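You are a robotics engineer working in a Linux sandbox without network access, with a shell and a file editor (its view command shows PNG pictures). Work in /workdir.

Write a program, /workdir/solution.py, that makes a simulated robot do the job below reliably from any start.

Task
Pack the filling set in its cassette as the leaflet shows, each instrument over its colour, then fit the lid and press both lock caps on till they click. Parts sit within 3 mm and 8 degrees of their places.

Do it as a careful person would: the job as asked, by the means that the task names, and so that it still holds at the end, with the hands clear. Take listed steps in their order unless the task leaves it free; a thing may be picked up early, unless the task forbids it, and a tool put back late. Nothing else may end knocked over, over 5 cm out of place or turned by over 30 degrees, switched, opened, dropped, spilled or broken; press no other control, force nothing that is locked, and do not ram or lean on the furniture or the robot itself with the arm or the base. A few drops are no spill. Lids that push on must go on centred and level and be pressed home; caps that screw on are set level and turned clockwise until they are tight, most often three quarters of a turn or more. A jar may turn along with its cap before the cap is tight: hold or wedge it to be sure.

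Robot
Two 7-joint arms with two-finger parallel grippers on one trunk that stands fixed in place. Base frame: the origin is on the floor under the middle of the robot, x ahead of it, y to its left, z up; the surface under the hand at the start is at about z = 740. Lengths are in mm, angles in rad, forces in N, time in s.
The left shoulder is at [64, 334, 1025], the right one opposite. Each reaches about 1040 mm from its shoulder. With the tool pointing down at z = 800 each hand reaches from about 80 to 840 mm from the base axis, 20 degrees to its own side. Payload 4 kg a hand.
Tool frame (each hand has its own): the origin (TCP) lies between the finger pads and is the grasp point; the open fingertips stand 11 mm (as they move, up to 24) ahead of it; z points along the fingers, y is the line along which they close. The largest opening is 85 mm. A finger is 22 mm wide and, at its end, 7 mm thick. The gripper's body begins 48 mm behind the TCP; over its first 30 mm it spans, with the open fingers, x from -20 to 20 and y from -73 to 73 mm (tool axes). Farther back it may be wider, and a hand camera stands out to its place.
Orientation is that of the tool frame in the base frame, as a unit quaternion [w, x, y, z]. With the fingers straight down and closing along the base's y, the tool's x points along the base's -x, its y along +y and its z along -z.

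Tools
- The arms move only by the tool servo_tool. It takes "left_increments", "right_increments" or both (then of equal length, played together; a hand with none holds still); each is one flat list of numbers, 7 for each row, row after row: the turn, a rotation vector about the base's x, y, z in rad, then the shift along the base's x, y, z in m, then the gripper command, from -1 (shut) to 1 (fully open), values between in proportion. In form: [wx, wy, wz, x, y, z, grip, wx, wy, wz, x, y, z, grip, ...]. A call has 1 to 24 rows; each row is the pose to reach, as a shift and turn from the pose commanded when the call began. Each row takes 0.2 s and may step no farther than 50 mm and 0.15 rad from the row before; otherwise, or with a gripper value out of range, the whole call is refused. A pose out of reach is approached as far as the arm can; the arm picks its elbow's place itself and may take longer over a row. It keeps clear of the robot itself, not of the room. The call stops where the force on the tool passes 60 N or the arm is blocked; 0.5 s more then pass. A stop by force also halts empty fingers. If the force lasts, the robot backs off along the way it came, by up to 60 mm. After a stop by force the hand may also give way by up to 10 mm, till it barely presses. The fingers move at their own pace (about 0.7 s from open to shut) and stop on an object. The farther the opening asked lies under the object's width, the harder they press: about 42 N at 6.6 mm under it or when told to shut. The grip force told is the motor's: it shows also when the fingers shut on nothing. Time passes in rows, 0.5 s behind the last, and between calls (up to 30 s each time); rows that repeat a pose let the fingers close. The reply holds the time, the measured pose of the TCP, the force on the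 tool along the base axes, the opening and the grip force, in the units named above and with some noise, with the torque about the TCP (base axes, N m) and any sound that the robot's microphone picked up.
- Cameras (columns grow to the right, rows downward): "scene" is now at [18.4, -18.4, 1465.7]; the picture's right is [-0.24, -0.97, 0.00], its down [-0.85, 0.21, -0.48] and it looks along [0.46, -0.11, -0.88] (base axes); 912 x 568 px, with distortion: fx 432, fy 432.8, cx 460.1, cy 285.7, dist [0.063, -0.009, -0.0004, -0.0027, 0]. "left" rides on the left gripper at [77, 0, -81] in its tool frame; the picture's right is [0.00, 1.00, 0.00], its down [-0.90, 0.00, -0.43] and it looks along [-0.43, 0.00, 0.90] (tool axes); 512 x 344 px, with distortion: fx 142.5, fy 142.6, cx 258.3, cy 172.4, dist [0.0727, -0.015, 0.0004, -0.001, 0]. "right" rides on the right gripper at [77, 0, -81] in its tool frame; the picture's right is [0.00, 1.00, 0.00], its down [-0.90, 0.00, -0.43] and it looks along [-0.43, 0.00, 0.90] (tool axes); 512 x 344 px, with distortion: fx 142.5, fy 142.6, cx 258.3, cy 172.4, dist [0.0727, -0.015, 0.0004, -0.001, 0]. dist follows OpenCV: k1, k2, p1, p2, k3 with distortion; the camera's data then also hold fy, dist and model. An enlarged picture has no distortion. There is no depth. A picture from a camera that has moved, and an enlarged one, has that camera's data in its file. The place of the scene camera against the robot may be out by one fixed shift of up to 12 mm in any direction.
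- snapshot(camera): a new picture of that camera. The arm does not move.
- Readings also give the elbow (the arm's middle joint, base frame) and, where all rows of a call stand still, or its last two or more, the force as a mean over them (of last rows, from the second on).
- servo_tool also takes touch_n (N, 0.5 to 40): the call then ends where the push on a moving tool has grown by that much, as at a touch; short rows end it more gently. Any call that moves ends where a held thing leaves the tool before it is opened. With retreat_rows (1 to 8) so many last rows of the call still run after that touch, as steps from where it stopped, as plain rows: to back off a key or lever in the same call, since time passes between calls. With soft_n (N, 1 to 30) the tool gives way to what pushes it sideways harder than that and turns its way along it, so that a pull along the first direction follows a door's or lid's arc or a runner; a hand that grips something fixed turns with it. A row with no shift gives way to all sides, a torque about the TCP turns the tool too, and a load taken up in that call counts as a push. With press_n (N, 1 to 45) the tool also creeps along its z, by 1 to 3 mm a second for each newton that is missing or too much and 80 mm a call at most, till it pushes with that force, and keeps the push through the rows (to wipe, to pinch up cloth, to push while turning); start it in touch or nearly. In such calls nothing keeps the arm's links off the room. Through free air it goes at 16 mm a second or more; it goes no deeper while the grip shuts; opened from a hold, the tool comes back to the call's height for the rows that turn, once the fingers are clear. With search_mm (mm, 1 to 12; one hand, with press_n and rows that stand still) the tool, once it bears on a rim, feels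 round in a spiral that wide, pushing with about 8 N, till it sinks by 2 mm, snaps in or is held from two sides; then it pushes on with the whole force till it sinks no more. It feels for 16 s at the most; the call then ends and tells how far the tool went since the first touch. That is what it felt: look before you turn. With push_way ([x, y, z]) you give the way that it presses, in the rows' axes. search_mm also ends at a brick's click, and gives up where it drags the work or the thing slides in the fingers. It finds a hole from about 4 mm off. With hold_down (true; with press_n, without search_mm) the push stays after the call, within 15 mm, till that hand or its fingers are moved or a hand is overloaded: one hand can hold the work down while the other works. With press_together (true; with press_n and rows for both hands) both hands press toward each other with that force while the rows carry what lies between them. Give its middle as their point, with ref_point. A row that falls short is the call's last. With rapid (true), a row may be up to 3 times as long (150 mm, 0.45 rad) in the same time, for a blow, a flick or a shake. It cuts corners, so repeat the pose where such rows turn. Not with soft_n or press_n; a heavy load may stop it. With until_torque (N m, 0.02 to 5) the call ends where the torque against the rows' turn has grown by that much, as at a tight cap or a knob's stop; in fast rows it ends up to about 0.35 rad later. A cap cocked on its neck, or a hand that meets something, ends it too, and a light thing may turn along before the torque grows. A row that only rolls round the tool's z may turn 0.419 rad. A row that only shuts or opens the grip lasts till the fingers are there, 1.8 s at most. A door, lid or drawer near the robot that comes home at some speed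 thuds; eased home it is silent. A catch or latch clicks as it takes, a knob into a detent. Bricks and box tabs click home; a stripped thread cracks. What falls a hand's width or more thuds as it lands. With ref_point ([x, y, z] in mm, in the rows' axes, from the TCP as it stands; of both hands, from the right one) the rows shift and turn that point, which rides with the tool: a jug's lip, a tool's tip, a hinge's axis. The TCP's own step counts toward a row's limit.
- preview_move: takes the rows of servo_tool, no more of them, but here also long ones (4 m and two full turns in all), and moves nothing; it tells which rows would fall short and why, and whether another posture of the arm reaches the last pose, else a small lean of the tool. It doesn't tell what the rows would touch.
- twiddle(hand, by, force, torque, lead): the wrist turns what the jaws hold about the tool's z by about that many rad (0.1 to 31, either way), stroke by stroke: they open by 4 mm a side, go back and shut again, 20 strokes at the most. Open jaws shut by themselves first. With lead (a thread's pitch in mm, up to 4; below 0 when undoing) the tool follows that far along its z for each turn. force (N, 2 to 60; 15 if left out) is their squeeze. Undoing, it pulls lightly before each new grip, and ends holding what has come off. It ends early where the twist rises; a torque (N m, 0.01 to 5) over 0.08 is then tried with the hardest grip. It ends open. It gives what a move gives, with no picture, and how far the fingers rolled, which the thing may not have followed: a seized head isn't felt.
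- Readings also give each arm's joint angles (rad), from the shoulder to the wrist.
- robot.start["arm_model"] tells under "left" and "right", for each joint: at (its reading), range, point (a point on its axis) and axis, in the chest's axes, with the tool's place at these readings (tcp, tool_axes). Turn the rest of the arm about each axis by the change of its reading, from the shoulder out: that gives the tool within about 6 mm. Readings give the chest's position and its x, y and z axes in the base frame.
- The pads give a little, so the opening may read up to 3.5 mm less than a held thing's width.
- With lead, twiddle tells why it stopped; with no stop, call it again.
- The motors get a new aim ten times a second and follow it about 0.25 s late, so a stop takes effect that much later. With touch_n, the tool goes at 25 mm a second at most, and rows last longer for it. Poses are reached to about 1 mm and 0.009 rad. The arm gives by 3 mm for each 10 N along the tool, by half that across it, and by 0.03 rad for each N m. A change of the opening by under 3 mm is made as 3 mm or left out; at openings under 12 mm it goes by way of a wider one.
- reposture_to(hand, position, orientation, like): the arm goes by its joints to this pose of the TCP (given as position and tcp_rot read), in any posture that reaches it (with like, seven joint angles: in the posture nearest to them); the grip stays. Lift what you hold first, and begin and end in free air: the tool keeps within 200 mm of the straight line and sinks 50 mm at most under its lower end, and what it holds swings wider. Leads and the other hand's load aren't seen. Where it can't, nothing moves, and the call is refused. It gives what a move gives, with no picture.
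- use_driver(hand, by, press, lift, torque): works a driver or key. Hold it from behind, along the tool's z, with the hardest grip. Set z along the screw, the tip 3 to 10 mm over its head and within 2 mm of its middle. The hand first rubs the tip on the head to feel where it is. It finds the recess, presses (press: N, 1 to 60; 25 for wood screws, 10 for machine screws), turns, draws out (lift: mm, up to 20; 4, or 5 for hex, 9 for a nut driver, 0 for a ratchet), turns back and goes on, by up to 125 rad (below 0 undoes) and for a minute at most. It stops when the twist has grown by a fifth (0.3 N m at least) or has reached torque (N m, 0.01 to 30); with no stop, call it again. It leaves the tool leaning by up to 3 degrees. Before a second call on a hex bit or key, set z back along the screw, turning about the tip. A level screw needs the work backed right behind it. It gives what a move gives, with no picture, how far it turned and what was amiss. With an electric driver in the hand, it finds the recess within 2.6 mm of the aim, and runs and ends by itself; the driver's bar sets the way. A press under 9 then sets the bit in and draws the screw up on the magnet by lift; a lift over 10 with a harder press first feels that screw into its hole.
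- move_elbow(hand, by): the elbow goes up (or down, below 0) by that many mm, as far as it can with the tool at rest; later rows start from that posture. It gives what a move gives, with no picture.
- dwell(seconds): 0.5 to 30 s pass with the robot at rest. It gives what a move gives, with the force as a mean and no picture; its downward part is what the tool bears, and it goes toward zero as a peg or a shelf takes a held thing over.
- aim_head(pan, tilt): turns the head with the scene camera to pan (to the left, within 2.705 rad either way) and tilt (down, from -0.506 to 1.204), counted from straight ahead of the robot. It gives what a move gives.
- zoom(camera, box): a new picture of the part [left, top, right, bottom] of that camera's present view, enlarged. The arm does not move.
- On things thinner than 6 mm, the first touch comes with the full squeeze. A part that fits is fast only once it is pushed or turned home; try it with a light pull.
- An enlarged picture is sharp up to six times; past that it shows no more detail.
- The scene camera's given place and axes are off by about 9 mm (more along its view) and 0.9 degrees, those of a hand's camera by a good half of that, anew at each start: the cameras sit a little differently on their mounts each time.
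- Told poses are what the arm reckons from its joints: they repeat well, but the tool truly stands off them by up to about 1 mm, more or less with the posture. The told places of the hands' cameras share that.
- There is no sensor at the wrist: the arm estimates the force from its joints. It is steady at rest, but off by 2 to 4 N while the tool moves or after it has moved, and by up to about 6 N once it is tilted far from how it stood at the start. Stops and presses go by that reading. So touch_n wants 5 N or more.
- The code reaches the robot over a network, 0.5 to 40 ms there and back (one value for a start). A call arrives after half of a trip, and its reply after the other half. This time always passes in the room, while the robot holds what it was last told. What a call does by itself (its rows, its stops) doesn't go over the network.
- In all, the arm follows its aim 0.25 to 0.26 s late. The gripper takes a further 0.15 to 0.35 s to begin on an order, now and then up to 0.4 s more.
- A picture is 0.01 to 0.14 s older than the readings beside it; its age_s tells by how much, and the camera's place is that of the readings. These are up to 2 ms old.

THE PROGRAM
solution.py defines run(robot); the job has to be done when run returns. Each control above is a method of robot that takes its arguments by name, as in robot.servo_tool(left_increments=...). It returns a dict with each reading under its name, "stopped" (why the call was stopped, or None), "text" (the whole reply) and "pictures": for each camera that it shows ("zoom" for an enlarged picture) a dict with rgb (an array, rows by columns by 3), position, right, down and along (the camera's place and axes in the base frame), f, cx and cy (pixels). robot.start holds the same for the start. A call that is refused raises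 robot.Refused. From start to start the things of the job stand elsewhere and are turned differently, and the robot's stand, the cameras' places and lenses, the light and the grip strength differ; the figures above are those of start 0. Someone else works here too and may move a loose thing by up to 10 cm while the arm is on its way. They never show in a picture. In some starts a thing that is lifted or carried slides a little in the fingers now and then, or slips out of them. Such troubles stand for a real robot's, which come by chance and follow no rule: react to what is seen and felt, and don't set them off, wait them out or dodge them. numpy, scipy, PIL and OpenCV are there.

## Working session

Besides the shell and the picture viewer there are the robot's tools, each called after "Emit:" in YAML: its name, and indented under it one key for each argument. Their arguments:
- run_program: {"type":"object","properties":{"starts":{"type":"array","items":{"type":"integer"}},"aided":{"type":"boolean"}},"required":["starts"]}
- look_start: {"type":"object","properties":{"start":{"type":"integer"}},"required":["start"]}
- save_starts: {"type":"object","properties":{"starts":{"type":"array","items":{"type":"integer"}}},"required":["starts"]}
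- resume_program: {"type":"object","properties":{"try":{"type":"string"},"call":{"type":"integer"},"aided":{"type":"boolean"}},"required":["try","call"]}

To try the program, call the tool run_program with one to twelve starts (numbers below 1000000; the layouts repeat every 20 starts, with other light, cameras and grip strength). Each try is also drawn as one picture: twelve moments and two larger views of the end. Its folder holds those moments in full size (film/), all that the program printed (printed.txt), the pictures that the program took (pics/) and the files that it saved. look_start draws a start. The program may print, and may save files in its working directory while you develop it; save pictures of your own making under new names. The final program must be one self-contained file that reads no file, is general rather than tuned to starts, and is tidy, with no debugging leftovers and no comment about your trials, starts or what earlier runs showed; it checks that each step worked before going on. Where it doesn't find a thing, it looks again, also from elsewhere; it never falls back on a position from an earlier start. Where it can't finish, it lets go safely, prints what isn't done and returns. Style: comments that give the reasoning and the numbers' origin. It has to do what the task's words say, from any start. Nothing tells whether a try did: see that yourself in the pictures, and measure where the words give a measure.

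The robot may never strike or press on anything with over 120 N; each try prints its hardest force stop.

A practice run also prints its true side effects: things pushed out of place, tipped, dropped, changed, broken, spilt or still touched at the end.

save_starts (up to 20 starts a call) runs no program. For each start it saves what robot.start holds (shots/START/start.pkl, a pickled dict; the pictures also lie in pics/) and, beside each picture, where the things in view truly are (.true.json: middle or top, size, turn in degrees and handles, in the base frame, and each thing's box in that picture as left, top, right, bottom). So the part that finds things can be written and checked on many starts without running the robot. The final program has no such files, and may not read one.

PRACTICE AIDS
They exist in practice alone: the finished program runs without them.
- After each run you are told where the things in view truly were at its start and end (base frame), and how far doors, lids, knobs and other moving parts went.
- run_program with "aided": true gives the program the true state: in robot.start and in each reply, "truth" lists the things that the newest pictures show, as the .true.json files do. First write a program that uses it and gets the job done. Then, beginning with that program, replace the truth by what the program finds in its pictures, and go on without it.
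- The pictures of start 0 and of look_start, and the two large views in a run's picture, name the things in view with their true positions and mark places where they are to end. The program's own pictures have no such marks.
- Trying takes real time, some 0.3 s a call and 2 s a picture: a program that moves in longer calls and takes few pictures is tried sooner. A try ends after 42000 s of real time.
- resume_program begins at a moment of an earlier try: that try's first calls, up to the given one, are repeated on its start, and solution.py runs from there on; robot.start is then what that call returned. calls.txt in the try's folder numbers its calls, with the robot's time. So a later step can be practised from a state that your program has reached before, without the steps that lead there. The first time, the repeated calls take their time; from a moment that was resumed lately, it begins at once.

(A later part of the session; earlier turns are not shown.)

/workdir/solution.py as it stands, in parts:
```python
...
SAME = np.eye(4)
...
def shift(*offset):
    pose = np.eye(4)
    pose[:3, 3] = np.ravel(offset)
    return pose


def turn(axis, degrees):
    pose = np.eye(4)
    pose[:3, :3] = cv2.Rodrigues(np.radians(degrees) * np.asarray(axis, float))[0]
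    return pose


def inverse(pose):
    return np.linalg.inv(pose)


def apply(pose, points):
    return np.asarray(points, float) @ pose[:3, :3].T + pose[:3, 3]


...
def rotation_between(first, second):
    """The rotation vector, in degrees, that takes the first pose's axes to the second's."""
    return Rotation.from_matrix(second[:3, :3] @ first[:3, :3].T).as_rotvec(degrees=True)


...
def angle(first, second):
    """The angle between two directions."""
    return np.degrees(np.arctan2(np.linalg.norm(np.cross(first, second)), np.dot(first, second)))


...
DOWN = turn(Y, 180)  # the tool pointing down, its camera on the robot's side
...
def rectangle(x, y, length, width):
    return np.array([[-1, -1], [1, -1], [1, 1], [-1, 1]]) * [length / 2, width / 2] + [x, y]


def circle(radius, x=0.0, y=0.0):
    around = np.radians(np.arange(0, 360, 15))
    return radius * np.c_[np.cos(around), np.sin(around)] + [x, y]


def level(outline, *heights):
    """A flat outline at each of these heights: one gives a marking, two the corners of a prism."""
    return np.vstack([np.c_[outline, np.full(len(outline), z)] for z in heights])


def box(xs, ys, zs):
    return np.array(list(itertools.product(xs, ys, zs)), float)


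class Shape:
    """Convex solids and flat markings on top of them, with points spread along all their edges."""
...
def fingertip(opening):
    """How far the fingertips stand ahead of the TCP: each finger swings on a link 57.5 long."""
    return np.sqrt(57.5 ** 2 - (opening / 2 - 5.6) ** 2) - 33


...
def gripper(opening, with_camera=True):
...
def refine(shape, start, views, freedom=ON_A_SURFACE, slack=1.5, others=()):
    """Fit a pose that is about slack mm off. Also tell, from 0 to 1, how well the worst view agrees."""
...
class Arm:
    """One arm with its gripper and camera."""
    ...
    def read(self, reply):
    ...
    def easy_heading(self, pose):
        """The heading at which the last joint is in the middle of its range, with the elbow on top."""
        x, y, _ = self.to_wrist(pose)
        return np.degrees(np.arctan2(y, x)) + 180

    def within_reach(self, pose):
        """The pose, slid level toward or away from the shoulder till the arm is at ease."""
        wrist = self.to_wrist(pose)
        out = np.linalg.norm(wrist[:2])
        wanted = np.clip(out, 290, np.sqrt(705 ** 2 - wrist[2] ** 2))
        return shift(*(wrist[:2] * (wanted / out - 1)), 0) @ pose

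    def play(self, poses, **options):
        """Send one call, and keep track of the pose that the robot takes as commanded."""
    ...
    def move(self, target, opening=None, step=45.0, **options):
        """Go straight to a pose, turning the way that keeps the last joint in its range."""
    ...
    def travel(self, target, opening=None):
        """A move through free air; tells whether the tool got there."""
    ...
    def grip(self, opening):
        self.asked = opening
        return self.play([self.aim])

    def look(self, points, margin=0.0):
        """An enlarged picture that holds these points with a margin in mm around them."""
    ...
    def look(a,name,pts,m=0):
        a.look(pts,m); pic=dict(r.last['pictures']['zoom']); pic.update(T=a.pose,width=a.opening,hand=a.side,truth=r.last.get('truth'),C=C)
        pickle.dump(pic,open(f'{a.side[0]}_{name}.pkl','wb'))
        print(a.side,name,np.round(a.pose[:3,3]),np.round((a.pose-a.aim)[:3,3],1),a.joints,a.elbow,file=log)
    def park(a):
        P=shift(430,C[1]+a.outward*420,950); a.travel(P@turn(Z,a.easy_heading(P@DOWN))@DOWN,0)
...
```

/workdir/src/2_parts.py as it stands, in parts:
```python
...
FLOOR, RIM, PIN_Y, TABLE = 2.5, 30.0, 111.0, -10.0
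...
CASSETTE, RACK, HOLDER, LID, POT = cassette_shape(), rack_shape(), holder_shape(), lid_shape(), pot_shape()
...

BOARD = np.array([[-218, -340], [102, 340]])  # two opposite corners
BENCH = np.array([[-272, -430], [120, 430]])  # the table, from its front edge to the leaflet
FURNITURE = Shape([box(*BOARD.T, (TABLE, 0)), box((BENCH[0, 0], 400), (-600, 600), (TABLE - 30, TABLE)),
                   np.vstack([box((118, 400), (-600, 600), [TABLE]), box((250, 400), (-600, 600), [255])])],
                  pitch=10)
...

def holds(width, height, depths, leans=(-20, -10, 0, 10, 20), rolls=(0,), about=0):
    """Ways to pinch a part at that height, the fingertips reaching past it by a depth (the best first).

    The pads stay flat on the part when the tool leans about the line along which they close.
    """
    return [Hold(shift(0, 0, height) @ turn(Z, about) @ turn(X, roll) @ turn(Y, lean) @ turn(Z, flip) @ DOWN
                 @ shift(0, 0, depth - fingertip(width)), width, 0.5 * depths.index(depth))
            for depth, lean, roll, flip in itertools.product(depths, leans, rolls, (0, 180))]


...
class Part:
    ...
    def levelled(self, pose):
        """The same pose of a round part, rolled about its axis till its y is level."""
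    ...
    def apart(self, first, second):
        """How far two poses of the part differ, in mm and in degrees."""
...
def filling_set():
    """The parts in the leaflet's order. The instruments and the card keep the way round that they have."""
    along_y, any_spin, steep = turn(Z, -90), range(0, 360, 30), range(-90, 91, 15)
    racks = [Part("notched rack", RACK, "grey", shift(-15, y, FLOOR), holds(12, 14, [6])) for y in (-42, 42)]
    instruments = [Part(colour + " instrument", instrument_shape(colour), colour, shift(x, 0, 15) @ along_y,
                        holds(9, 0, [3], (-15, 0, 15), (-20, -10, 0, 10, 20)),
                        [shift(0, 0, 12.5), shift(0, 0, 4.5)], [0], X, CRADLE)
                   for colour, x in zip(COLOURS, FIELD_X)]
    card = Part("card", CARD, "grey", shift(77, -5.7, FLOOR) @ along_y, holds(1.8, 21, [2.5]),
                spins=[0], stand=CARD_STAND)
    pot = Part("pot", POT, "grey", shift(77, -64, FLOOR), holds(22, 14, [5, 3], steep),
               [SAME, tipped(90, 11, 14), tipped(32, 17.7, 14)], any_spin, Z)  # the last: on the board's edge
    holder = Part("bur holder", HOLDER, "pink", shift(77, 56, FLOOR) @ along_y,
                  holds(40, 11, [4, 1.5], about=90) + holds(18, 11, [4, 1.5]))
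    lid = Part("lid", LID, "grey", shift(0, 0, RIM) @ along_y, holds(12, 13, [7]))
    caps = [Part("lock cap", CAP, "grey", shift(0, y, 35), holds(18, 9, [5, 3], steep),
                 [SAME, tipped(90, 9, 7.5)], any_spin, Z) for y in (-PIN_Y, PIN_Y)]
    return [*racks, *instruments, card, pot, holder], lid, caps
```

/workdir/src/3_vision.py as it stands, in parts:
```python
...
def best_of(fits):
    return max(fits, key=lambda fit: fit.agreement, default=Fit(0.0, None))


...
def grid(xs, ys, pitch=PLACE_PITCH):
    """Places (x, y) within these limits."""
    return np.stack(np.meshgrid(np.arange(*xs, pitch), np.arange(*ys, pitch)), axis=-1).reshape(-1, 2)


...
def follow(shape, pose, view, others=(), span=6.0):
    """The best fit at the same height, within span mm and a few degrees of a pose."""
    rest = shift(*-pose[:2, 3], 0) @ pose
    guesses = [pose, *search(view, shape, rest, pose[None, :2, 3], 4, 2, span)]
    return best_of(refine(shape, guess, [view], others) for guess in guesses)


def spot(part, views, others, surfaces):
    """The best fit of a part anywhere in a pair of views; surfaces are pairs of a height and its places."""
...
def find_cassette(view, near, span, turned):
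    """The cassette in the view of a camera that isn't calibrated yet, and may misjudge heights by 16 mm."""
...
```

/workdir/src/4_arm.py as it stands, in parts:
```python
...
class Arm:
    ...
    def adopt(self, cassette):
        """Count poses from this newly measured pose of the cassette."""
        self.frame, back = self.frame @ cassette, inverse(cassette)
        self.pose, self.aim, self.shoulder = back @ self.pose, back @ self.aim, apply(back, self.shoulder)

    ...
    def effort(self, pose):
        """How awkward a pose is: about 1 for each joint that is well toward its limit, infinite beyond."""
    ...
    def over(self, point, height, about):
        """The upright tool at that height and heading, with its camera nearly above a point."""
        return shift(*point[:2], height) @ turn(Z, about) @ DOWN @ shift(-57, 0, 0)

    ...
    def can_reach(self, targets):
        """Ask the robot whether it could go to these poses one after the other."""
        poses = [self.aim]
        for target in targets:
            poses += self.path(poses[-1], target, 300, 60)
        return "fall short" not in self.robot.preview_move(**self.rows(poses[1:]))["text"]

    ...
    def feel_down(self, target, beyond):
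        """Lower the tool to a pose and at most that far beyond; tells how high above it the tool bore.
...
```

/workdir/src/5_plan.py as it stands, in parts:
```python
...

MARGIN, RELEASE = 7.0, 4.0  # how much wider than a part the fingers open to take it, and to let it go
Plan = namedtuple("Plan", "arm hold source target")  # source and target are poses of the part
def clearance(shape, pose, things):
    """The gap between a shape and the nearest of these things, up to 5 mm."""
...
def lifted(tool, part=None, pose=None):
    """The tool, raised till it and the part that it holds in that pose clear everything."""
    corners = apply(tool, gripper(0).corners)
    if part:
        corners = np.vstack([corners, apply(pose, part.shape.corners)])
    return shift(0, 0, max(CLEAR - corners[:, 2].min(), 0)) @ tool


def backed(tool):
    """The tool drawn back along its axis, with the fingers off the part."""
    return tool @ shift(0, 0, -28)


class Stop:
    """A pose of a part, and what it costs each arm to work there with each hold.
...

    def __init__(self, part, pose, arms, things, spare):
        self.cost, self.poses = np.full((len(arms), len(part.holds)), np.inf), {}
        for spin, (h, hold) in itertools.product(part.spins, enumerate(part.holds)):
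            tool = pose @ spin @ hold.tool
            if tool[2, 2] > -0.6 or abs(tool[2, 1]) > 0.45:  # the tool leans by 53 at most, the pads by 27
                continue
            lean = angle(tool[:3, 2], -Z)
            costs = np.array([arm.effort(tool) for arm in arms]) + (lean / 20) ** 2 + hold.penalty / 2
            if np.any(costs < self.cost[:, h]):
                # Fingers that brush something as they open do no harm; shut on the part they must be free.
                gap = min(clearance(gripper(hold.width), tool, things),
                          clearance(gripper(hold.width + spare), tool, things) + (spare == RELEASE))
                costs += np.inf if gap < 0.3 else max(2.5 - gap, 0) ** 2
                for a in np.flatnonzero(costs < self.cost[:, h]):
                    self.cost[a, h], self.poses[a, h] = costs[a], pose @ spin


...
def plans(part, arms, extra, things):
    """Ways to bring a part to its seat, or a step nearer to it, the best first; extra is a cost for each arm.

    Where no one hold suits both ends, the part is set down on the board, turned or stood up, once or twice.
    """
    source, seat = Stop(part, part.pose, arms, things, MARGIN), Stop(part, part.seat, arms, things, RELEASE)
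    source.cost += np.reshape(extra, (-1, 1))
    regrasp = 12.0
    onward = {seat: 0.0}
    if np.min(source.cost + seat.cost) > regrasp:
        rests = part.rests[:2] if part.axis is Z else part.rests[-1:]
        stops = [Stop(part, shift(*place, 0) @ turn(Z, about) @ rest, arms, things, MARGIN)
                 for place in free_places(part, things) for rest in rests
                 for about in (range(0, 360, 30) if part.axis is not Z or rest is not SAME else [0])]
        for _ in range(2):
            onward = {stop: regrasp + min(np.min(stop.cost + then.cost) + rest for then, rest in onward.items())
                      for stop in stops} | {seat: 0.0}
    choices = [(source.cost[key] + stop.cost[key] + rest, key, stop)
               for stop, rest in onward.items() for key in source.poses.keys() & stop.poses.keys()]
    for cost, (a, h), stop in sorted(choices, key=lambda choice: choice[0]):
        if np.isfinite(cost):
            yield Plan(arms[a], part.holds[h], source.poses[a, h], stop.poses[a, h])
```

```bash
cd /workdir && python - <<'E'
s=open('src/5_plan.py').read()
s=s.replace("MARGIN, RELEASE = 7.0, 4.0  #","MARGIN, RELEASE = 7.0, 3.5  #")
old=s[s.index("            lean = angle(tool[:3, 2], -Z)"):s.index("                for a in np.flatnonzero")]
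new='''            costs = np.array([arm.effort(tool) for arm in arms]) + angle(tool[:3, 2], -Z) / 10 + hold.penalty
            if np.any(costs < self.cost[:, h]):
                shut, narrow, wide = (clearance(gripper(hold.width + more), tool, things)
                                      for more in (0, RELEASE, MARGIN))
                # A finger that brushes a wall as it lets go does no harm; one that comes to fetch must be free.
                if min(shut, narrow + 1.5 * final) < 0.3:
                    continue
                costs += np.clip(2.5 - min(shut, narrow if final else wide), 0, 2.5) ** 2
'''
s=s.replace(old,new).replace("def __init__(self, part, pose, arms, things, spare):","def __init__(self, part, pose, arms, things, final=False):")
s=s.replace("Stop(part, part.pose, arms, things, MARGIN), Stop(part, part.seat, arms, things, RELEASE)","Stop(part, part.pose, arms, things), Stop(part, part.seat, arms, things, final=True)")
s=s.replace("@ rest, arms, things, MARGIN)","@ rest, arms, things)").replace("regrasp = 12.0","regrasp = 15.0")
open('src/5_plan.py','w').write(s)
s=open('src/2_parts.py').read()
s=s.replace("width, 0.5 * depths.index(depth))","width, 0.25 * depths.index(depth))")
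s=s.replace("leans=(-20, -10, 0, 10, 20), rolls","leans=range(-30, 31, 10), rolls")
s=s.replace("(-20, -10, 0, 10, 20)),\n","range(-30, 31, 10)),\n")
s=s.replace('''BOARD = np.array''','''# The low rims round the seats, taken as solid blocks.
RIMS = Shape([level(outline, FLOOR, 7) for outline in (
    rectangle(-15, -42, 150, 16), rectangle(-15, 42, 150, 16), rectangle(77, 56, 22, 44),
    rectangle(77, -5.7, 8, 44), circle(13, 77, -64))])

BOARD = np.array''')
open('src/2_parts.py','w').write(s)
E
cat > src/6_job.py <<'E'
# ---------------------------------------------------------------- the job

FAIR = 0.42  # an agreement that the right part reaches even in poor light, and a wrong one seldom
STATIONS = [np.array([-70, y, 0.0]) for y in (70, 250, -70, -250)]  # the views from these cover the bench
NUDGES = [(0, 0), (0, 0.8), (0, -0.8), (2, 0), (-2, 0), (0, 1.6), (0, -1.6), (4, 0), (-4, 0)]  # along, across


class Unfinished(Exception):
    """The job can't go on."""


class Job:
    def __init__(self, robot):
        self.arms = [Arm(robot, side) for side in ("left", "right")]
        self.arm = None  # the one that is at work; the other is parked
        self.contents, self.lid, self.caps = filling_set()
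        self.parts = [*self.contents, self.lid, *self.caps]
        self.fixtures = [(FURNITURE, SAME), (CASSETTE, SAME), (RIMS, SAME)]

    def others(self, part):
        known = [other for other in self.parts if other is not part and other.pose is not None]
        return self.fixtures + [(other.shape, other.pose) for other in known]

    def use(self, arm):
        if self.arm not in (None, arm):
            self.arm.park()
        self.arm = arm
        return arm

    # ------------------------------------------------------------ getting to know the bench

    def find_frame(self):
        """Find the cassette roughly: the hands start high enough to see the whole table."""
        guess = shift(560, 0, 740 - TABLE)
        for step in (0, 1, -1):
            for arm in self.arms:
                if step:
                    arm.travel(arm.within_reach(arm.over([500 + 80 * step, arm.outward * 200], 1000, 180)))
                seen = find_cassette(arm.look(guess[:3, 3], 200), guess, 300, 20)
                if seen is not None:
                    for each in self.arms:
                        each.adopt(shift(seen[:3, 3]) @ turn(Z, yaw(seen)))
                        each.park()
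                    return
        raise Unfinished("the cassette is not to be seen")

    def calibrate(self, arm):
        """Feel the height of the empty cassette's floor, then view the cassette from several sides."""
        floor = shift(-40, 0, FLOOR + fingertip(0)) @ turn(Z, arm.easy_heading(DOWN)) @ DOWN
        arm.travel(lifted(floor), 0)
        arm.move(shift(0, 0, 24) @ floor)
        arm.adopt(shift(0, 0, arm.feel_down(floor, 24)))
        arm.move(lifted(arm.aim))
        views = []
        for heights in ((120, 160, 160, 120), (190, 140, 140, 190)):
            for twist, height in zip((-110, -35, 35, 110), heights):
                arm.travel(arm.within_reach(arm.over([0, 0], height, arm.easy_heading(DOWN) + twist)))
                views.append(arm.look([0, 0, 0], 100))
            result = calibrate(views)
            if result:
                arm.mount = result[0]
                return arm.adopt(result[1])
        raise Unfinished(f"the {arm.side} hand's camera can't make out the cassette")

    def inspect(self, point):
        """Two wide views of a place. They lie apart on a slant, which gives depth to edges of any direction."""
        near = self.arms[int(point[1] < 0)]
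        arm = self.use(near if self.arm is None or abs(point[1]) > 60 else self.arm)
        middle = arm.within_reach(arm.over(point, 200, 180 - arm.outward * 90), 45)
        views = []
        for step in (-30, 30):
            arm.travel(shift(step, step * arm.outward, 0) @ middle)
            views.append(arm.look(point + box((-200, 190), (-130, 130), [0])))
        return views

    def surfaces(self, point, inside):
        """The heights at which a part may lie round a point, each with its places."""
        places = grid(*BENCH.T)
        places = places[np.abs(places[:, 1] - point[1]) < 170]
        board = np.all((places > BOARD[0]) & (places < BOARD[1]), axis=1)
        cassette = np.all(np.abs(places) < [95, 100], axis=1)
        tops = [RIM + 1.2] if self.lid.packed else [FLOOR, 7, 20]  # the lid, or the floor, rims and instruments
        return [(0, places[board & ~cassette]), (TABLE, places[~board])] + [(z, places[cassette]) for z in tops] * inside

    def survey(self):
        """Calibrate both cameras and look for every part, the unmistakable ones first."""
        self.find_frame()
        seen = []
        for arm, points in zip(self.arms, (STATIONS[:2], STATIONS[2:])):
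            self.calibrate(self.use(arm))
            seen += [(self.inspect(point), self.surfaces(point, False)) for point in points]
        for part in sorted(self.parts, key=lambda part: (part.colour == "grey", -part.shape.radius)):
            fit = best_of(spot(part, views, self.others(part), surfaces) for views, surfaces in seen)
            if fit.agreement > FAIR:
                part.pose = part.levelled(fit.pose)
                if part.stand:
                    self.fixtures.append((part.stand, part.pose))

    def find(self, part):
        """Look for a part where it was last, then all over the bench."""
        points = STATIONS
        if part.pose is not None:
            last = part.middle(part.pose) * [1, 1, 0]
            points = [last, *sorted(STATIONS, key=lambda point: np.linalg.norm(point - last))]
        fits = []
        for point in points:
            fits.append(spot(part, self.inspect(point), self.others(part), self.surfaces(point, True)))
            if fits[-1].agreement > FAIR + 0.1:
                break
        if best_of(fits).agreement < FAIR:
            raise Unfinished(f"the {part.name} is not to be seen")
        part.pose = part.levelled(best_of(fits).pose)

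    # ------------------------------------------------------------ handling a part

    def choose(self, part):
        """The best plan that the robot says it can carry out."""
        extra = [0.7 * (arm is not self.arm) for arm in self.arms]
        for plan in itertools.islice(plans(part, self.arms, extra, self.others(part)), 30):
            source, target = plan.source @ plan.hold.tool, plan.target @ plan.hold.tool
            if self.use(plan.arm).can_reach([lifted(backed(source)), source, lifted(target, part, plan.target),
                                             target, lifted(backed(target))]):
                return plan
        raise Unfinished(f"the {part.name} can't be gripped where it lies")

    def sight(self, part, pose):
        """The part as it shows from where the arm stands, if it is near that pose."""
        view = self.arm.look(apply(pose, part.shape.corners), 12)
        fit = follow(part.shape, pose, view, self.others(part))
        return fit.pose if fit.agreement > FAIR else None

    def holding(self, hold):
        """The pads give, so the opening may read up to 3.5 mm less than the part's width."""
        return abs(self.arm.opening - hold.width) < min(3.5, hold.width / 2)

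    def let_go(self, opening):
        self.arm.grip(opening)
        self.arm.move(backed(self.arm.aim), step=15)
        self.arm.move(lifted(self.arm.aim))

    def take(self, part, plan):
        """Grip the part if two looks on the way down show it lying still; returns its pose, or else None."""
        arm, hold, pose = self.arm, plan.hold, plan.source
        roomy = clearance(gripper(hold.width + MARGIN), pose @ hold.tool, self.others(part)) > 1
        opening = hold.width + (MARGIN if roomy else RELEASE)
        arrived = arm.travel(lifted(backed(pose @ hold.tool)), opening)
        for tolerance in (6, 1.2):
            pose, before = self.sight(part, pose) if arrived else None, pose
            if pose is None or part.apart(pose, before)[0] > tolerance:
                arm.move(lifted(arm.aim))
                return None
            tool = pose @ hold.tool
            arrived = arm.move(backed(tool) if tolerance == 6 else tool, step=10, touch_n=10)
        if arrived:
            arm.grip(0)
            if self.holding(hold):
                return pose
        self.let_go(opening)
        return None

    def refit(self, part, hold):
        """Measure the cassette anew in this posture: it has some play, and the arm's error varies."""
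        shape, pose = (LID, self.lid.seat) if self.lid.packed else (CASSETTE, SAME)
        if part is not self.lid:  # a held lid hides it
            others = [(other.shape, other.pose) for other in self.parts if other.packed and other.shape is not shape]
            others.append((part.shape, self.arm.pose @ inverse(hold.tool)))
            fit = follow(shape, pose, self.arm.look(pose[:3, 3], 100), others, 4)
            if fit.agreement > 0.55:
                self.arm.adopt(fit.pose @ inverse(pose))

    def lower(self, part, hold, target):
        """Carry the part to a pose and feel it into place; tells whether it is down."""
        arm = self.arm
        arm.move(lifted(arm.aim, part, arm.aim @ inverse(hold.tool)), step=20)
        if not (self.holding(hold) and arm.travel(lifted(target @ hold.tool, part, target))):
            return False
        if part.apart(target, part.seat)[0] < 1:
            self.refit(part, hold)
        for along, across in NUDGES:
            tool = target @ shift(along, across, 0) @ hold.tool
            arm.move(shift(0, 0, 14) @ tool, step=10, touch_n=10)  # just above the pins, teeth and rims
            if not self.holding(hold):
                return False
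            # A part that has caught on a rim stands at least 4 mm high; a cap first rests on its pin's bead.
            height = arm.feel_down(tool, 4)
            if height < (5 if part in self.caps else 2.2):
                arm.move(shift(0, 0, height - 0.3) @ tool)
                return True
            arm.move(shift(0, 0, max(height + 4, 14)) @ tool)
        return False

    def seated(self, part):
        """Within two thirds of the 3 mm and 8 degrees allowed."""
        off, turned = part.apart(part.pose, part.seat)
        return off < 2 and turned < 5.5

    def pack(self, part):
        sure = part.pose is not None
        for _ in range(10):
            if not sure:
                self.find(part)
            if self.seated(part):
                part.packed = True
                return
            plan = self.choose(part)
            source, sure = self.take(part, plan), False
            if source is None:
                continue
            down = self.lower(part, plan.hold, plan.target)
            if not down and self.holding(plan.hold):
                self.lower(part, plan.hold, source)  # back, for a fresh grip
            part.pose = self.arm.pose @ inverse(plan.hold.tool)
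            self.let_go(plan.hold.width + RELEASE)
            seen = self.sight(part, plan.target) if down else None
            if seen is not None:
                part.pose, sure = part.levelled(seen), True
        raise Unfinished(f"the {part.name} won't go into its place")

    def check_contents(self):
        """Before the lid hides them: are all parts still where they were put?"""
        views = self.inspect(np.zeros(3))
        for part in self.contents:
            fit = refine(part.shape, part.seat, views, self.others(part), slack=3)
            if fit.agreement < FAIR or part.apart(fit.pose, part.seat)[0] > 2.5:
                part.packed = False
                self.find(part)
                self.pack(part)

    def press(self, cap):
        """Press a cap home with the shut fingertips: in their grip it would slide before it clicks."""
        top = cap.seat @ shift(0, 0, 15 + fingertip(0))
        arm = self.use(self.arms[int(top[1, 3] < 0)])
        tool = top @ turn(Z, arm.easy_heading(top @ DOWN)) @ DOWN
        arm.travel(lifted(tool), 0)
        arm.move(shift(0, 0, 8) @ tool)
        before, clicked = arm.feel_down(tool, 6), False
        for depth in range(2, 20, 2):  # the arm gives 3 mm for 10 N, so this ends at about 55 N
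            reply = arm.play([shift(0, 0, before - depth) @ tool])
            clicked = "snap" in reply["text"] or "click" in reply["text"]
            if clicked or reply["stopped"]:
                break
        arm.move(shift(0, 0, 4) @ tool, step=5)
        after = arm.feel_down(tool, 6)
        arm.move(lifted(tool))
        return clicked or after < -1.2  # home is 2 mm below where the cap rests

    def work(self):
        self.survey()
        for part in self.contents:
            self.pack(part)
        self.check_contents()
        self.pack(self.lid)
        for cap in self.caps:
            self.pack(cap)
            cap.packed = self.press(cap) or self.press(cap)


def run(robot):
    job = Job(robot)
    try:
        job.work()
    except (Unfinished, robot.Refused) as trouble:
        print("Stopped:", trouble)
    if job.arm:
        job.arm.move(lifted(job.arm.aim))
        job.arm.park()
    missing = [part.name for part in job.parts if not part.packed]
    print("Not done: " + ", ".join(missing) if missing else "The set is packed and locked.")
E
cat > dev/harness.py <<'E'


# ---- development logging only
import pickle as _pk, time as _time
np.set_printoptions(precision=2, suppress=True, linewidth=250)
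_L = open('log.txt', 'w', buffering=1); _S = dict(n=0, truth=[], clock=0, calls=0, job=None, tag='', t0=_time.time())
def _log(*a): print(f"[{_S['calls']:4d} {_S['clock']:6.1f}]", *a, file=_L)
def _fmt(p): return 'None' if p is None else f"({p[0,3]:.1f},{p[1,3]:.1f},{p[2,3]:.1f}|{yaw(p):.1f} t{angle(p[:3,2],Z):.0f})"
def _true(part):
    key = part.colour + ' handled' if 'instr' in part.name else part.name
    C = _S.get('C', np.zeros(3))
    return [(np.round(np.array(t['centre']) - C).astype(int).tolist(), t['yaw'], t['tilt']) for t in _S['truth'] if key in t['name']]
class _Robot:
    def __init__(s, r):
        s._r = r; s.start = r.start; s.Refused = r.Refused
        for t in r.start.get('truth') or []:
            if 'cassette' in t['name']: _S['C'] = np.array(t['centre']) * [1, 1, 0] + [0, 0, 750]
    def __getattr__(s, k):
        f = getattr(s._r, k)
        def g(**kw):
            o = f(**kw); _S['calls'] += 1; _S['clock'] = o.get('clock', _S['clock'])
            if k == 'zoom': _S['truth'] = o.get('truth') or []; _S['pic'] = o['pictures']['zoom']
            else:
                _S['reply'] = o
                extra = [l for l in o['text'].split('\n') if not l.startswith(('left', 'right', 'chest', 'head', 'clock')) or 'short' in l]
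                if (extra or o.get('stopped')) and 'every row' not in o['text']: _log('   !', k, o.get('stopped'), str(extra)[:230])
            return o
        return g
def _wrap(cls, name, after):
    f = getattr(cls, name) if cls else globals()[name]
    def g(*a, **k):
        if cls is Job: _S['job'] = a[0]; _S['tag'] = name + ('_' + a[1].name.split()[0] if len(a) > 1 and isinstance(a[1], Part) else '')
        r = f(*a, **k); after(r, *a, **k); return r
    setattr(cls, name, g) if cls else globals().__setitem__(name, g)
def _look(v, arm, *a):
    _S['n'] += 1; j = _S['job']
    _pk.dump(dict(pic=_S['pic'], frame=arm.frame, T=arm.pose, width=arm.opening, mount=arm.mount, hand=arm.side, truth=_S['truth'], C=_S.get('C'),
                  poses=[p.pose for p in j.parts], packed=[p.packed for p in j.parts], fixtures=[f[1] for f in j.fixtures]), open(f"{_S['n']:03d}_{_S['tag']}.pkl", 'wb'))
_wrap(Arm, 'look', _look)
_wrap(Arm, 'feel_down', lambda r, arm, t, b: _log(f'   feel {r:.2f} off', (arm.pose - t)[:2, 3], 'lag', round((arm.pose - arm.aim)[2, 3], 2), 'F', _S['reply'][arm.side + '_wrist_force'], 'w', arm.opening))
_wrap(Arm, 'move', lambda r, arm, t, *a, **k: r or _log('   MOVE FAILED', (arm.pose - t)[:3, 3], rotation_between(t, arm.pose), arm.joints))
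_wrap(Arm, 'grip', lambda r, arm, o: _log('   grip', o, arm.opening, _S['reply'][arm.side + '_grip_force']))
_wrap(None, 'follow', lambda r, shape, pose, *a, **k: _log(f"   follow #{_S['n']} {r.agreement:.2f}", _fmt(pose), '->', _fmt(r.pose)))
_wrap(None, 'spot', lambda r, part, *a: r.agreement < .25 or _log(f"   spot #{_S['n']} {part.name} {r.agreement:.2f}", _fmt(r.pose)))
_wrap(Job, 'calibrate', lambda r, j, arm: _log('cal', arm.side, arm.mount, arm.frame[:3, 3] - _S.get('C', 0), round(yaw(arm.frame), 2)))
_wrap(Job, 'survey', lambda r, j: _log('survey', [(p.name[:4], _fmt(p.pose)) for p in j.parts], f"{_time.time()-_S['t0']:.0f}s"))
_wrap(Job, 'inspect', lambda r, j, p: _log('inspect', p, j.arm.side))
_wrap(Job, 'find', lambda r, j, p: _log('FIND', p.name, _fmt(p.pose), _true(p)))
_wrap(Job, 'choose', lambda r, j, p: _log('plan', p.name, r.arm.side, _fmt(r.source), _fmt(r.target), 'w', r.hold.width, 'lean', round(angle((r.source @ r.hold.tool)[:3, 2], -Z)), round(angle((r.target @ r.hold.tool)[:3, 2], -Z))))
_wrap(Job, 'sight', lambda r, j, p, pose: _log('     true', _true(p)) if _S['truth'] else None)
_wrap(Job, 'refit', lambda r, j, p, h: _log('     held', _fmt(j.arm.pose @ inverse(h.tool)), j.arm.opening, _true(p)))
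_wrap(Job, 'take', lambda r, j, p, pl: r is not None or _log('TAKE FAILED', p.name))
_wrap(Job, 'lower', lambda r, j, p, *a: r or _log('LOWER FAILED', p.name, j.arm.opening))
_wrap(Job, 'pack', lambda r, j, p: _log('packed', p.name, _fmt(p.pose)))
_wrap(Job, 'check_contents', lambda r, j: _log('checked'))
_wrap(Job, 'press', lambda r, j, p: _log('pressed', r))
_run = run
def run(robot):
    _run(_Robot(robot)); _log('end', f"{_time.time()-_S['t0']:.0f}s")
E
cat > build.sh <<'E'
#!/bin/bash
cd /workdir; cat src/[0-9]_*.py > solution.py; [ "$1" = final ] || cat dev/harness.py >> solution.py
python -m py_compile solution.py && rm -rf __pycache__
E
chmod +x build.sh; ./build.sh; python dev/t_plan.py 0 10 17 19
```

```text
0 [474. -85.] notc:r | notc:r | red :r l20/20 g4.8/0.9 | oran:r g5.0/1.6 | yell:r g5.0/1.6 | gree:r l10/10 | blue:r g5.0/1.6 | purp:r g5.0/1.6 | card:r g5.0/-0.7 | pot:l | bur :l | lid:l | lock:r | lock:r 11s
10 [474. -35.] notc:r | notc:r | red :r l20/20 | oran:r | yell:r | gree:r l10/10 | blue:r | purp:r | card:r | pot:l l1/0 ->[-208.   25.] | pot:l l45/45 ->[-161.  157.] | pot:l | bur :l | lid:l | lock:r | lock:r 31s
17 [574. -35.] notc:r | notc:r | red :r l20/20 | oran:r | yell:r | gree:r | blue:r | purp:r | card:r | pot:l l45/45 ->[-201.   37.] | pot:r | bur :r ->[  46. -156.] | bur :r | lid:l | lock:l | lock:l 43s
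19 [674. -35.] notc:r | notc:r | red :r l10/10 | oran:r | yell:r | gree:r | blue:r | purp:r l15/15 | card:r l20/20 | pot:r l15/15 | bur :l l10/10 | lid:l l10/10 | lock:l l15/15 | lock:l 9s
```

```bash
cd /workdir && sed -i 's/costs += np.clip(2.5 - min(shut, narrow if final else wide), 0, 2.5) \*\* 2/costs += max(2.5 - min(shut, narrow if final else max(wide, 0)), 0) ** 2/' src/5_plan.py && ./build.sh && grep -c "max(wide, 0)" solution.py
```

```text
1
```

Emit:
run_program:
  starts: [40]
  aided: true

```text
start 40: the program ran to its end; ended at 1034 s after 908 calls; force stops 0; side effects: none; picture: runs/011_start40/film.png
truly, at the start (base frame, mm): small bur holder middle [341.0, -150.0, 762.0], turned -90.0 degrees; small steel pot middle [257.0, -253.0, 762.0], turned -164.0 degrees; indicator card middle [291.0, -150.0, 762.0], turned -90.0 degrees; notched rack middle [338.0, -30.0, 759.0], turned 0.0 degrees; notched rack middle [288.0, -30.0, 759.0], turned 0.0 degrees; red handled mirror middle [361.0, -341.0, 763.0], turned -90.0 degrees; orange handled probe middle [451.0, -340.0, 763.0], turned -90.0 degrees; yellow handled probe middle [540.0, -340.0, 763.0], turned -90.0 degrees; green handled excavator middle [316.0, -327.0, 763.0], turned -90.0 degrees; blue handled plugger middle [496.0, -327.0, 763.0], turned -90.0 degrees; purple handled burnisher middle [406.0, -327.0, 763.0], turned -90.0 degrees; slotted steel lid middle [449.0, 153.0, 760.0], turned 0.0 degrees; lock cap middle [288.0, 185.0, 757.0], turned -90.0 degrees; lock cap middle [289.0, 149.0, 757.0], turned 113.0 degrees; filling set cassette middle [474.0, -85.0, 771.0], turned -90.0 degrees; work board middle [416.0, -85.0, 751.0], turned -90.0 degrees
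truly, at the end (base frame, mm): small bur holder middle [341.0, -150.0, 762.0], turned -90.0 degrees; small steel pot middle [257.0, -253.0, 762.0], turned -164.0 degrees; indicator card middle [291.0, -150.0, 762.0], turned -90.0 degrees; notched rack middle [340.0, -36.0, 759.0], turned 9.0 degrees; notched rack middle [288.0, -30.0, 759.0], turned 0.0 degrees; red handled mirror middle [361.0, -341.0, 763.0], turned -90.0 degrees; orange handled probe middle [451.0, -340.0, 763.0], turned -90.0 degrees; yellow handled probe middle [540.0, -339.0, 763.0], turned -90.0 degrees; green handled excavator middle [316.0, -327.0, 763.0], turned -90.0 degrees; blue handled plugger middle [496.0, -327.0, 763.0], turned -90.0 degrees; purple handled burnisher middle [406.0, -327.0, 763.0], turned -90.0 degrees; slotted steel lid middle [449.0, 153.0, 760.0], turned 0.0 degrees; lock cap middle [288.0, 185.0, 757.0], turned -90.0 degrees; lock cap middle [289.0, 149.0, 757.0], turned 113.0 degrees; orange t-shirt middle [725.0, 320.0, 779.0], its own corners (two of the hem, then the upper outer ends) [[644.0, 325.0, 746.0], [720.0, 343.0, 745.0], [741.0, 222.0, 745.0], [664.0, 393.0, 747.0]], the middle of its top edge [817.0, 267.0, 746.0], 17% lying open; linen tub middle [716.0, 310.0, 782.0], turned -90.0 degrees
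Stopped: the notched rack won't go into its place
Not done: notched rack, notched rack, red instrument, orange instrument, yellow instrument, green instrument, blue instrument, purple instrument, card, pot, bur holder, lid, lock cap, lock cap
```

```bash
cd /workdir && head -75 runs/011_start40/log.txt | cut -c1-330
```

```text
[  20   29.1]    feel -1.48 off [0.2  0.04] lag 2.69 F [-0.2, 0.3, 3.8] w 0.0
[  29   42.7] cal left [-6.69  8.09  2.92  0.16 -0.21 15.04] [ 0.09 -1.57  0.07] -14.6
[  33   53.8] inspect [-70.  70.   0.] left
[  37   56.6] inspect [-70. 250.   0.] left
[  54   74.4]    feel -1.38 off [0.4  0.04] lag 2.58 F [-0.5, -0.8, 3.4] w 0.0
[  63   88.1] cal right [ 4.46 -0.2   2.49  0.24 -0.04 -1.1 ] [-0.85  1.08  0.17] 1.18
[  67   97.0] inspect [-70. -70.   0.] right
[  71   99.9] inspect [ -70. -250.    0.] right
[  71   99.9]    spot #17 red instrument 0.34 (-115.3,-240.8,12.5|-90.4 t0)
[  71   99.9]    spot #17 red instrument 0.76 (-117.5,-240.4,17.0|-90.2 t6)
[  71   99.9]    spot #17 orange instrument 0.62 (-25.8,-239.5,20.9|-91.1 t10)
[  71   99.9]    spot #17 orange instrument 0.73 (-29.0,-240.5,18.7|-90.0 t9)
[  71   99.9]    spot #17 yellow instrument 0.63 (61.7,-239.9,21.4|-92.7 t6)
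[  71   99.9]    spot #17 yellow instrument 0.70 (59.5,-239.8,18.7|-89.8 t10)
[  71   99.9]    spot #17 green instrument 0.57 (-158.8,-235.9,16.9|-91.5 t4)
[  71   99.9]    spot #17 green instrument 0.64 (-161.8,-240.2,18.0|-89.9 t17)
[  71   99.9]    spot #17 blue instrument 0.43 (19.2,-239.7,16.6|-89.3 t4)
[  71   99.9]    spot #17 blue instrument 0.68 (15.3,-239.7,18.3|-90.1 t13)
[  71   99.9]    spot #17 purple instrument 0.53 (-70.2,-238.8,15.5|-90.7 t4)
[  71   99.9]    spot #17 purple instrument 0.62 (-73.1,-240.4,18.8|-90.0 t22)
[  71   99.9]    spot #17 bur holder 0.57 (-134.8,-64.3,0.3|-89.8 t1)
[  71   99.9]    spot #17 notched rack 0.50 (-136.9,54.9,5.1|-90.3 t4)
[  71   99.9]    spot #17 notched rack 0.30 (-217.9,-254.9,-8.8|90.9 t23)
[  71   99.9]    spot #17 notched rack 0.45 (-184.3,54.6,7.3|89.2 t2)
[  71   99.9]    spot #17 notched rack 0.30 (-217.9,-254.9,-8.8|90.9 t23)
[  71   99.9]    spot #17 card 0.50 (98.9,202.0,-13.8|-2.7 t27)
[  71   99.9]    spot #17 card 0.66 (-256.9,-15.0,-21.5|-90.7 t46)
[  71   99.9]    spot #17 card 0.65 (-261.9,-191.8,-23.2|-89.4 t46)
[  71   99.9]    spot #17 pot 0.36 (3.3,218.5,2.4|146.2 t116)
[  71   99.9]    spot #17 pot 0.36 (-75.1,179.4,1.4|0.7 t89)
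[  71   99.9]    spot #17 pot 0.50 (-211.8,-166.7,0.5|-1.2 t13)
[  71   99.9]    spot #17 pot 0.60 (-219.5,-167.1,-1.6|-10.1 t8)
[  71   99.9]    spot #17 lock cap 0.46 (-20.5,104.8,0.2|89.4 t89)
[  71   99.9]    spot #17 lock cap 0.42 (99.8,-117.1,-4.9|-4.5 t80)
[  71   99.9]    spot #17 lock cap 0.41 (121.5,-186.6,-1.0|-94.7 t90)
[  71   99.9]    spot #17 lock cap 0.35 (-21.1,102.9,9.0|89.6 t90)
[  71   99.9]    spot #17 lock cap 0.42 (99.8,-117.1,-4.9|-4.5 t80)
[  71   99.9]    spot #17 lock cap 0.41 (121.5,-186.6,-1.0|-94.7 t90)
[  71   99.9] survey [('notc', '(-136.9,54.9,5.1|-90.3 t4)'), ('notc', '(-184.3,54.6,7.3|89.2 t2)'), ('red ', '(-117.5,-240.4,17.0|-90.4 t2)'), ('oran', '(-29.0,-240.5,18.7|-90.2 t1)'), ('yell', '(59.5,-239.8,18.7|-89.8 t0)'), ('gree', '(-161.8,-240.2,18.0|-90.0 t0)'), ('blue', '(15.3,-239.7,18.3|-90.0 t0)'), ('purp', '(-73.1,-2
[  72   99.9] plan notched rack right (-136.9,54.9,5.1|89.7 t4) (-15.0,-42.0,2.5|-0.0 t0) w 12 lean 4 0
[  74  132.8]    follow #18 0.60 (-136.9,54.9,5.1|89.7 t4) -> (-134.6,60.4,5.1|90.0 t4)
[  74  132.8]      true [([-136, 55, 9], 0.0, 0), ([-186, 55, 9], 0.0, 0)]
[  76  134.8]    follow #19 0.56 (-134.6,60.4,5.1|90.0 t4) -> (-134.1,60.7,5.1|90.0 t4)
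[  76  134.8]      true [([-136, 55, 9], 0.0, 0), ([-186, 55, 9], 0.0, 0)]
[  78  138.1]    grip 0 11.5 37.4
[  81  142.9]    follow #20 0.79 (0.0,0.0,0.0|-0.0 t0) -> (-1.0,-0.7,0.0|-0.1 t0)
[  81  142.9]      held (-13.5,-41.5,59.9|-0.1 t0) 11.5 [([-18, -42, 64], -89.0, 2), ([-186, 55, 9], 0.0, 0)]
[  85  147.9]    feel 9.83 off [ 0.21 -0.16] lag 1.67 F [1.7, -1.6, 4.1] w 11.5
[  89  151.6]    feel 11.73 off [ 0.41 -0.66] lag 1.66 F [0.2, -3.2, 3.3] w 11.5
[  94  155.9]    feel 9.93 off [0.3  0.24] lag 1.92 F [1.5, -0.1, 4.1] w 11.5
[ 100  161.0]    feel 9.03 off [ 0.61 -0.11] lag 3.05 F [3.0, -2.2, 4.9] w 11.5
[ 103  164.0]    feel 13.83 off [ 1.81 -0.25] lag 1.73 F [4.7, 0.1, 1.8] w 11.5
[ 107  167.6]    feel 11.63 off [-0.24  0.75] lag 1.32 F [1.6, -1.6, 4.2] w 11.5
[ 111  171.3]    feel 11.23 off [-0.32  0.15] lag 1.22 F [1.6, -0.8, 1.8] w 11.5
[ 116  175.8]    feel 10.13 off [-0.29  0.07] lag 2.15 F [0.6, -1.8, 3.3] w 11.5
[ 118  178.1]    MOVE FAILED [3.31 0.06 0.33] [-0.01 -0.69  0.13] [0.658, 0.654, 0.272, 1.859, -0.264, 0.651, -0.211]
[ 119  178.8]    feel 14.23 off [ 3.61 -0.05] lag 1.9 F [11.0, -2.0, -1.3] w 11.5
[ 120  179.9]    MOVE FAILED [ 3.11 -0.04 -0.1 ] [ 0.22 -0.69 -0.1 ] [0.656, 0.646, 0.272, 1.857, -0.264, 0.661, -0.213]
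[ 120  179.9] LOWER FAILED notched rack 11.5
[ 121  181.4]    MOVE FAILED [-6.69  0.43  0.03] [-0.1   1.38  0.12] [0.689, 0.576, 0.318, 1.82, -0.25, 0.796, -0.222]
[ 124  188.1]    feel 13.88 off [-0.38  2.1 ] lag 1.47 F [0.4, 2.4, 4.7] w 11.5
[ 128  191.8]    feel 11.24 off [0.18 0.1 ] lag 1.32 F [0.1, 0.9, 5.0] w 11.5
[ 133  196.2]    feel 9.93 off [0.38 0.27] lag 2.04 F [0.6, -0.5, 3.7] w 11.5
[ 139  201.3]    feel 8.33 off [0.23 0.89] lag 2.17 F [0.6, 1.1, 4.4] w 11.5
[ 145  206.4]    feel 8.24 off [0.45 0.48] lag 2.26 F [0.9, 0.2, 4.3] w 11.5
[ 151  211.5]    feel 7.49 off [0.28 0.31] lag 1.52 F [0.4, 0.0, 3.6] w 11.5
[ 157  216.7]    feel 7.88 off [0.39 0.55] lag 1.92 F [0.7, -0.4, 4.2] w 11.5
[ 163  221.7]    feel 7.78 off [0.05 0.39] lag 1.78 F [1.3, -2.1, 3.0] w 11.5
[ 170  227.7]    feel 6.29 off [0.21 0.28] lag 2.14 F [0.3, -0.2, 5.0] w 11.5
[ 171  228.8] LOWER FAILED notched rack 11.5
[ 172  229.9]    grip 15.5 15.2 0.0
[ 178  235.2] inspect [-133.57   56.59    0.  ] right
[ 178  235.2]    spot #22 notched rack 0.58 (-134.5,56.4,0.0|90.7 t0)
[ 178  235.2] FIND notched rack (-134.5,56.4,0.0|90.7 t0) [([-137, 53, 9], 1.0, 0), ([-186, 55, 9], 0.0, 0)]
[ 179  235.2] plan notched rack right (-134.5,56.4,0.0|90.7 t0) (-15.0,-42.0,2.5|-0.0 t0) w 12 lean 0 0
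```

```bash
cd /workdir && python - <<'E'
s=open('src/6_job.py').read()
old=s[s.index("        for heights in ((120, 160"):s.index("            result = calibrate(views)")]
new='''        for height in (130, 170):
            # Turning on one spot would not tell a twist of the camera from a twist of the cassette.
            for twist, x, y, rise in ((-110, -50, 50, 0), (-35, 30, -50, 40), (35, 30, 50, 0), (110, -50, -50, 40)):
                arm.travel(arm.within_reach(arm.over([x, y], height + rise, arm.easy_heading(DOWN) + twist)))
                views.append(arm.look([0, 0, 0], 100))
'''
s=s.replace(old,new)
open('src/6_job.py','w').write(s)
E
./build.sh && cat >> solution.py <<'E'
def spot(*a): return Fit(0.0, None)
def _w(self): self.survey()
Job.work = _w
def run(robot):
    j = Job(_Robot(robot)); j.work()
E
```

```text
(no output)
```

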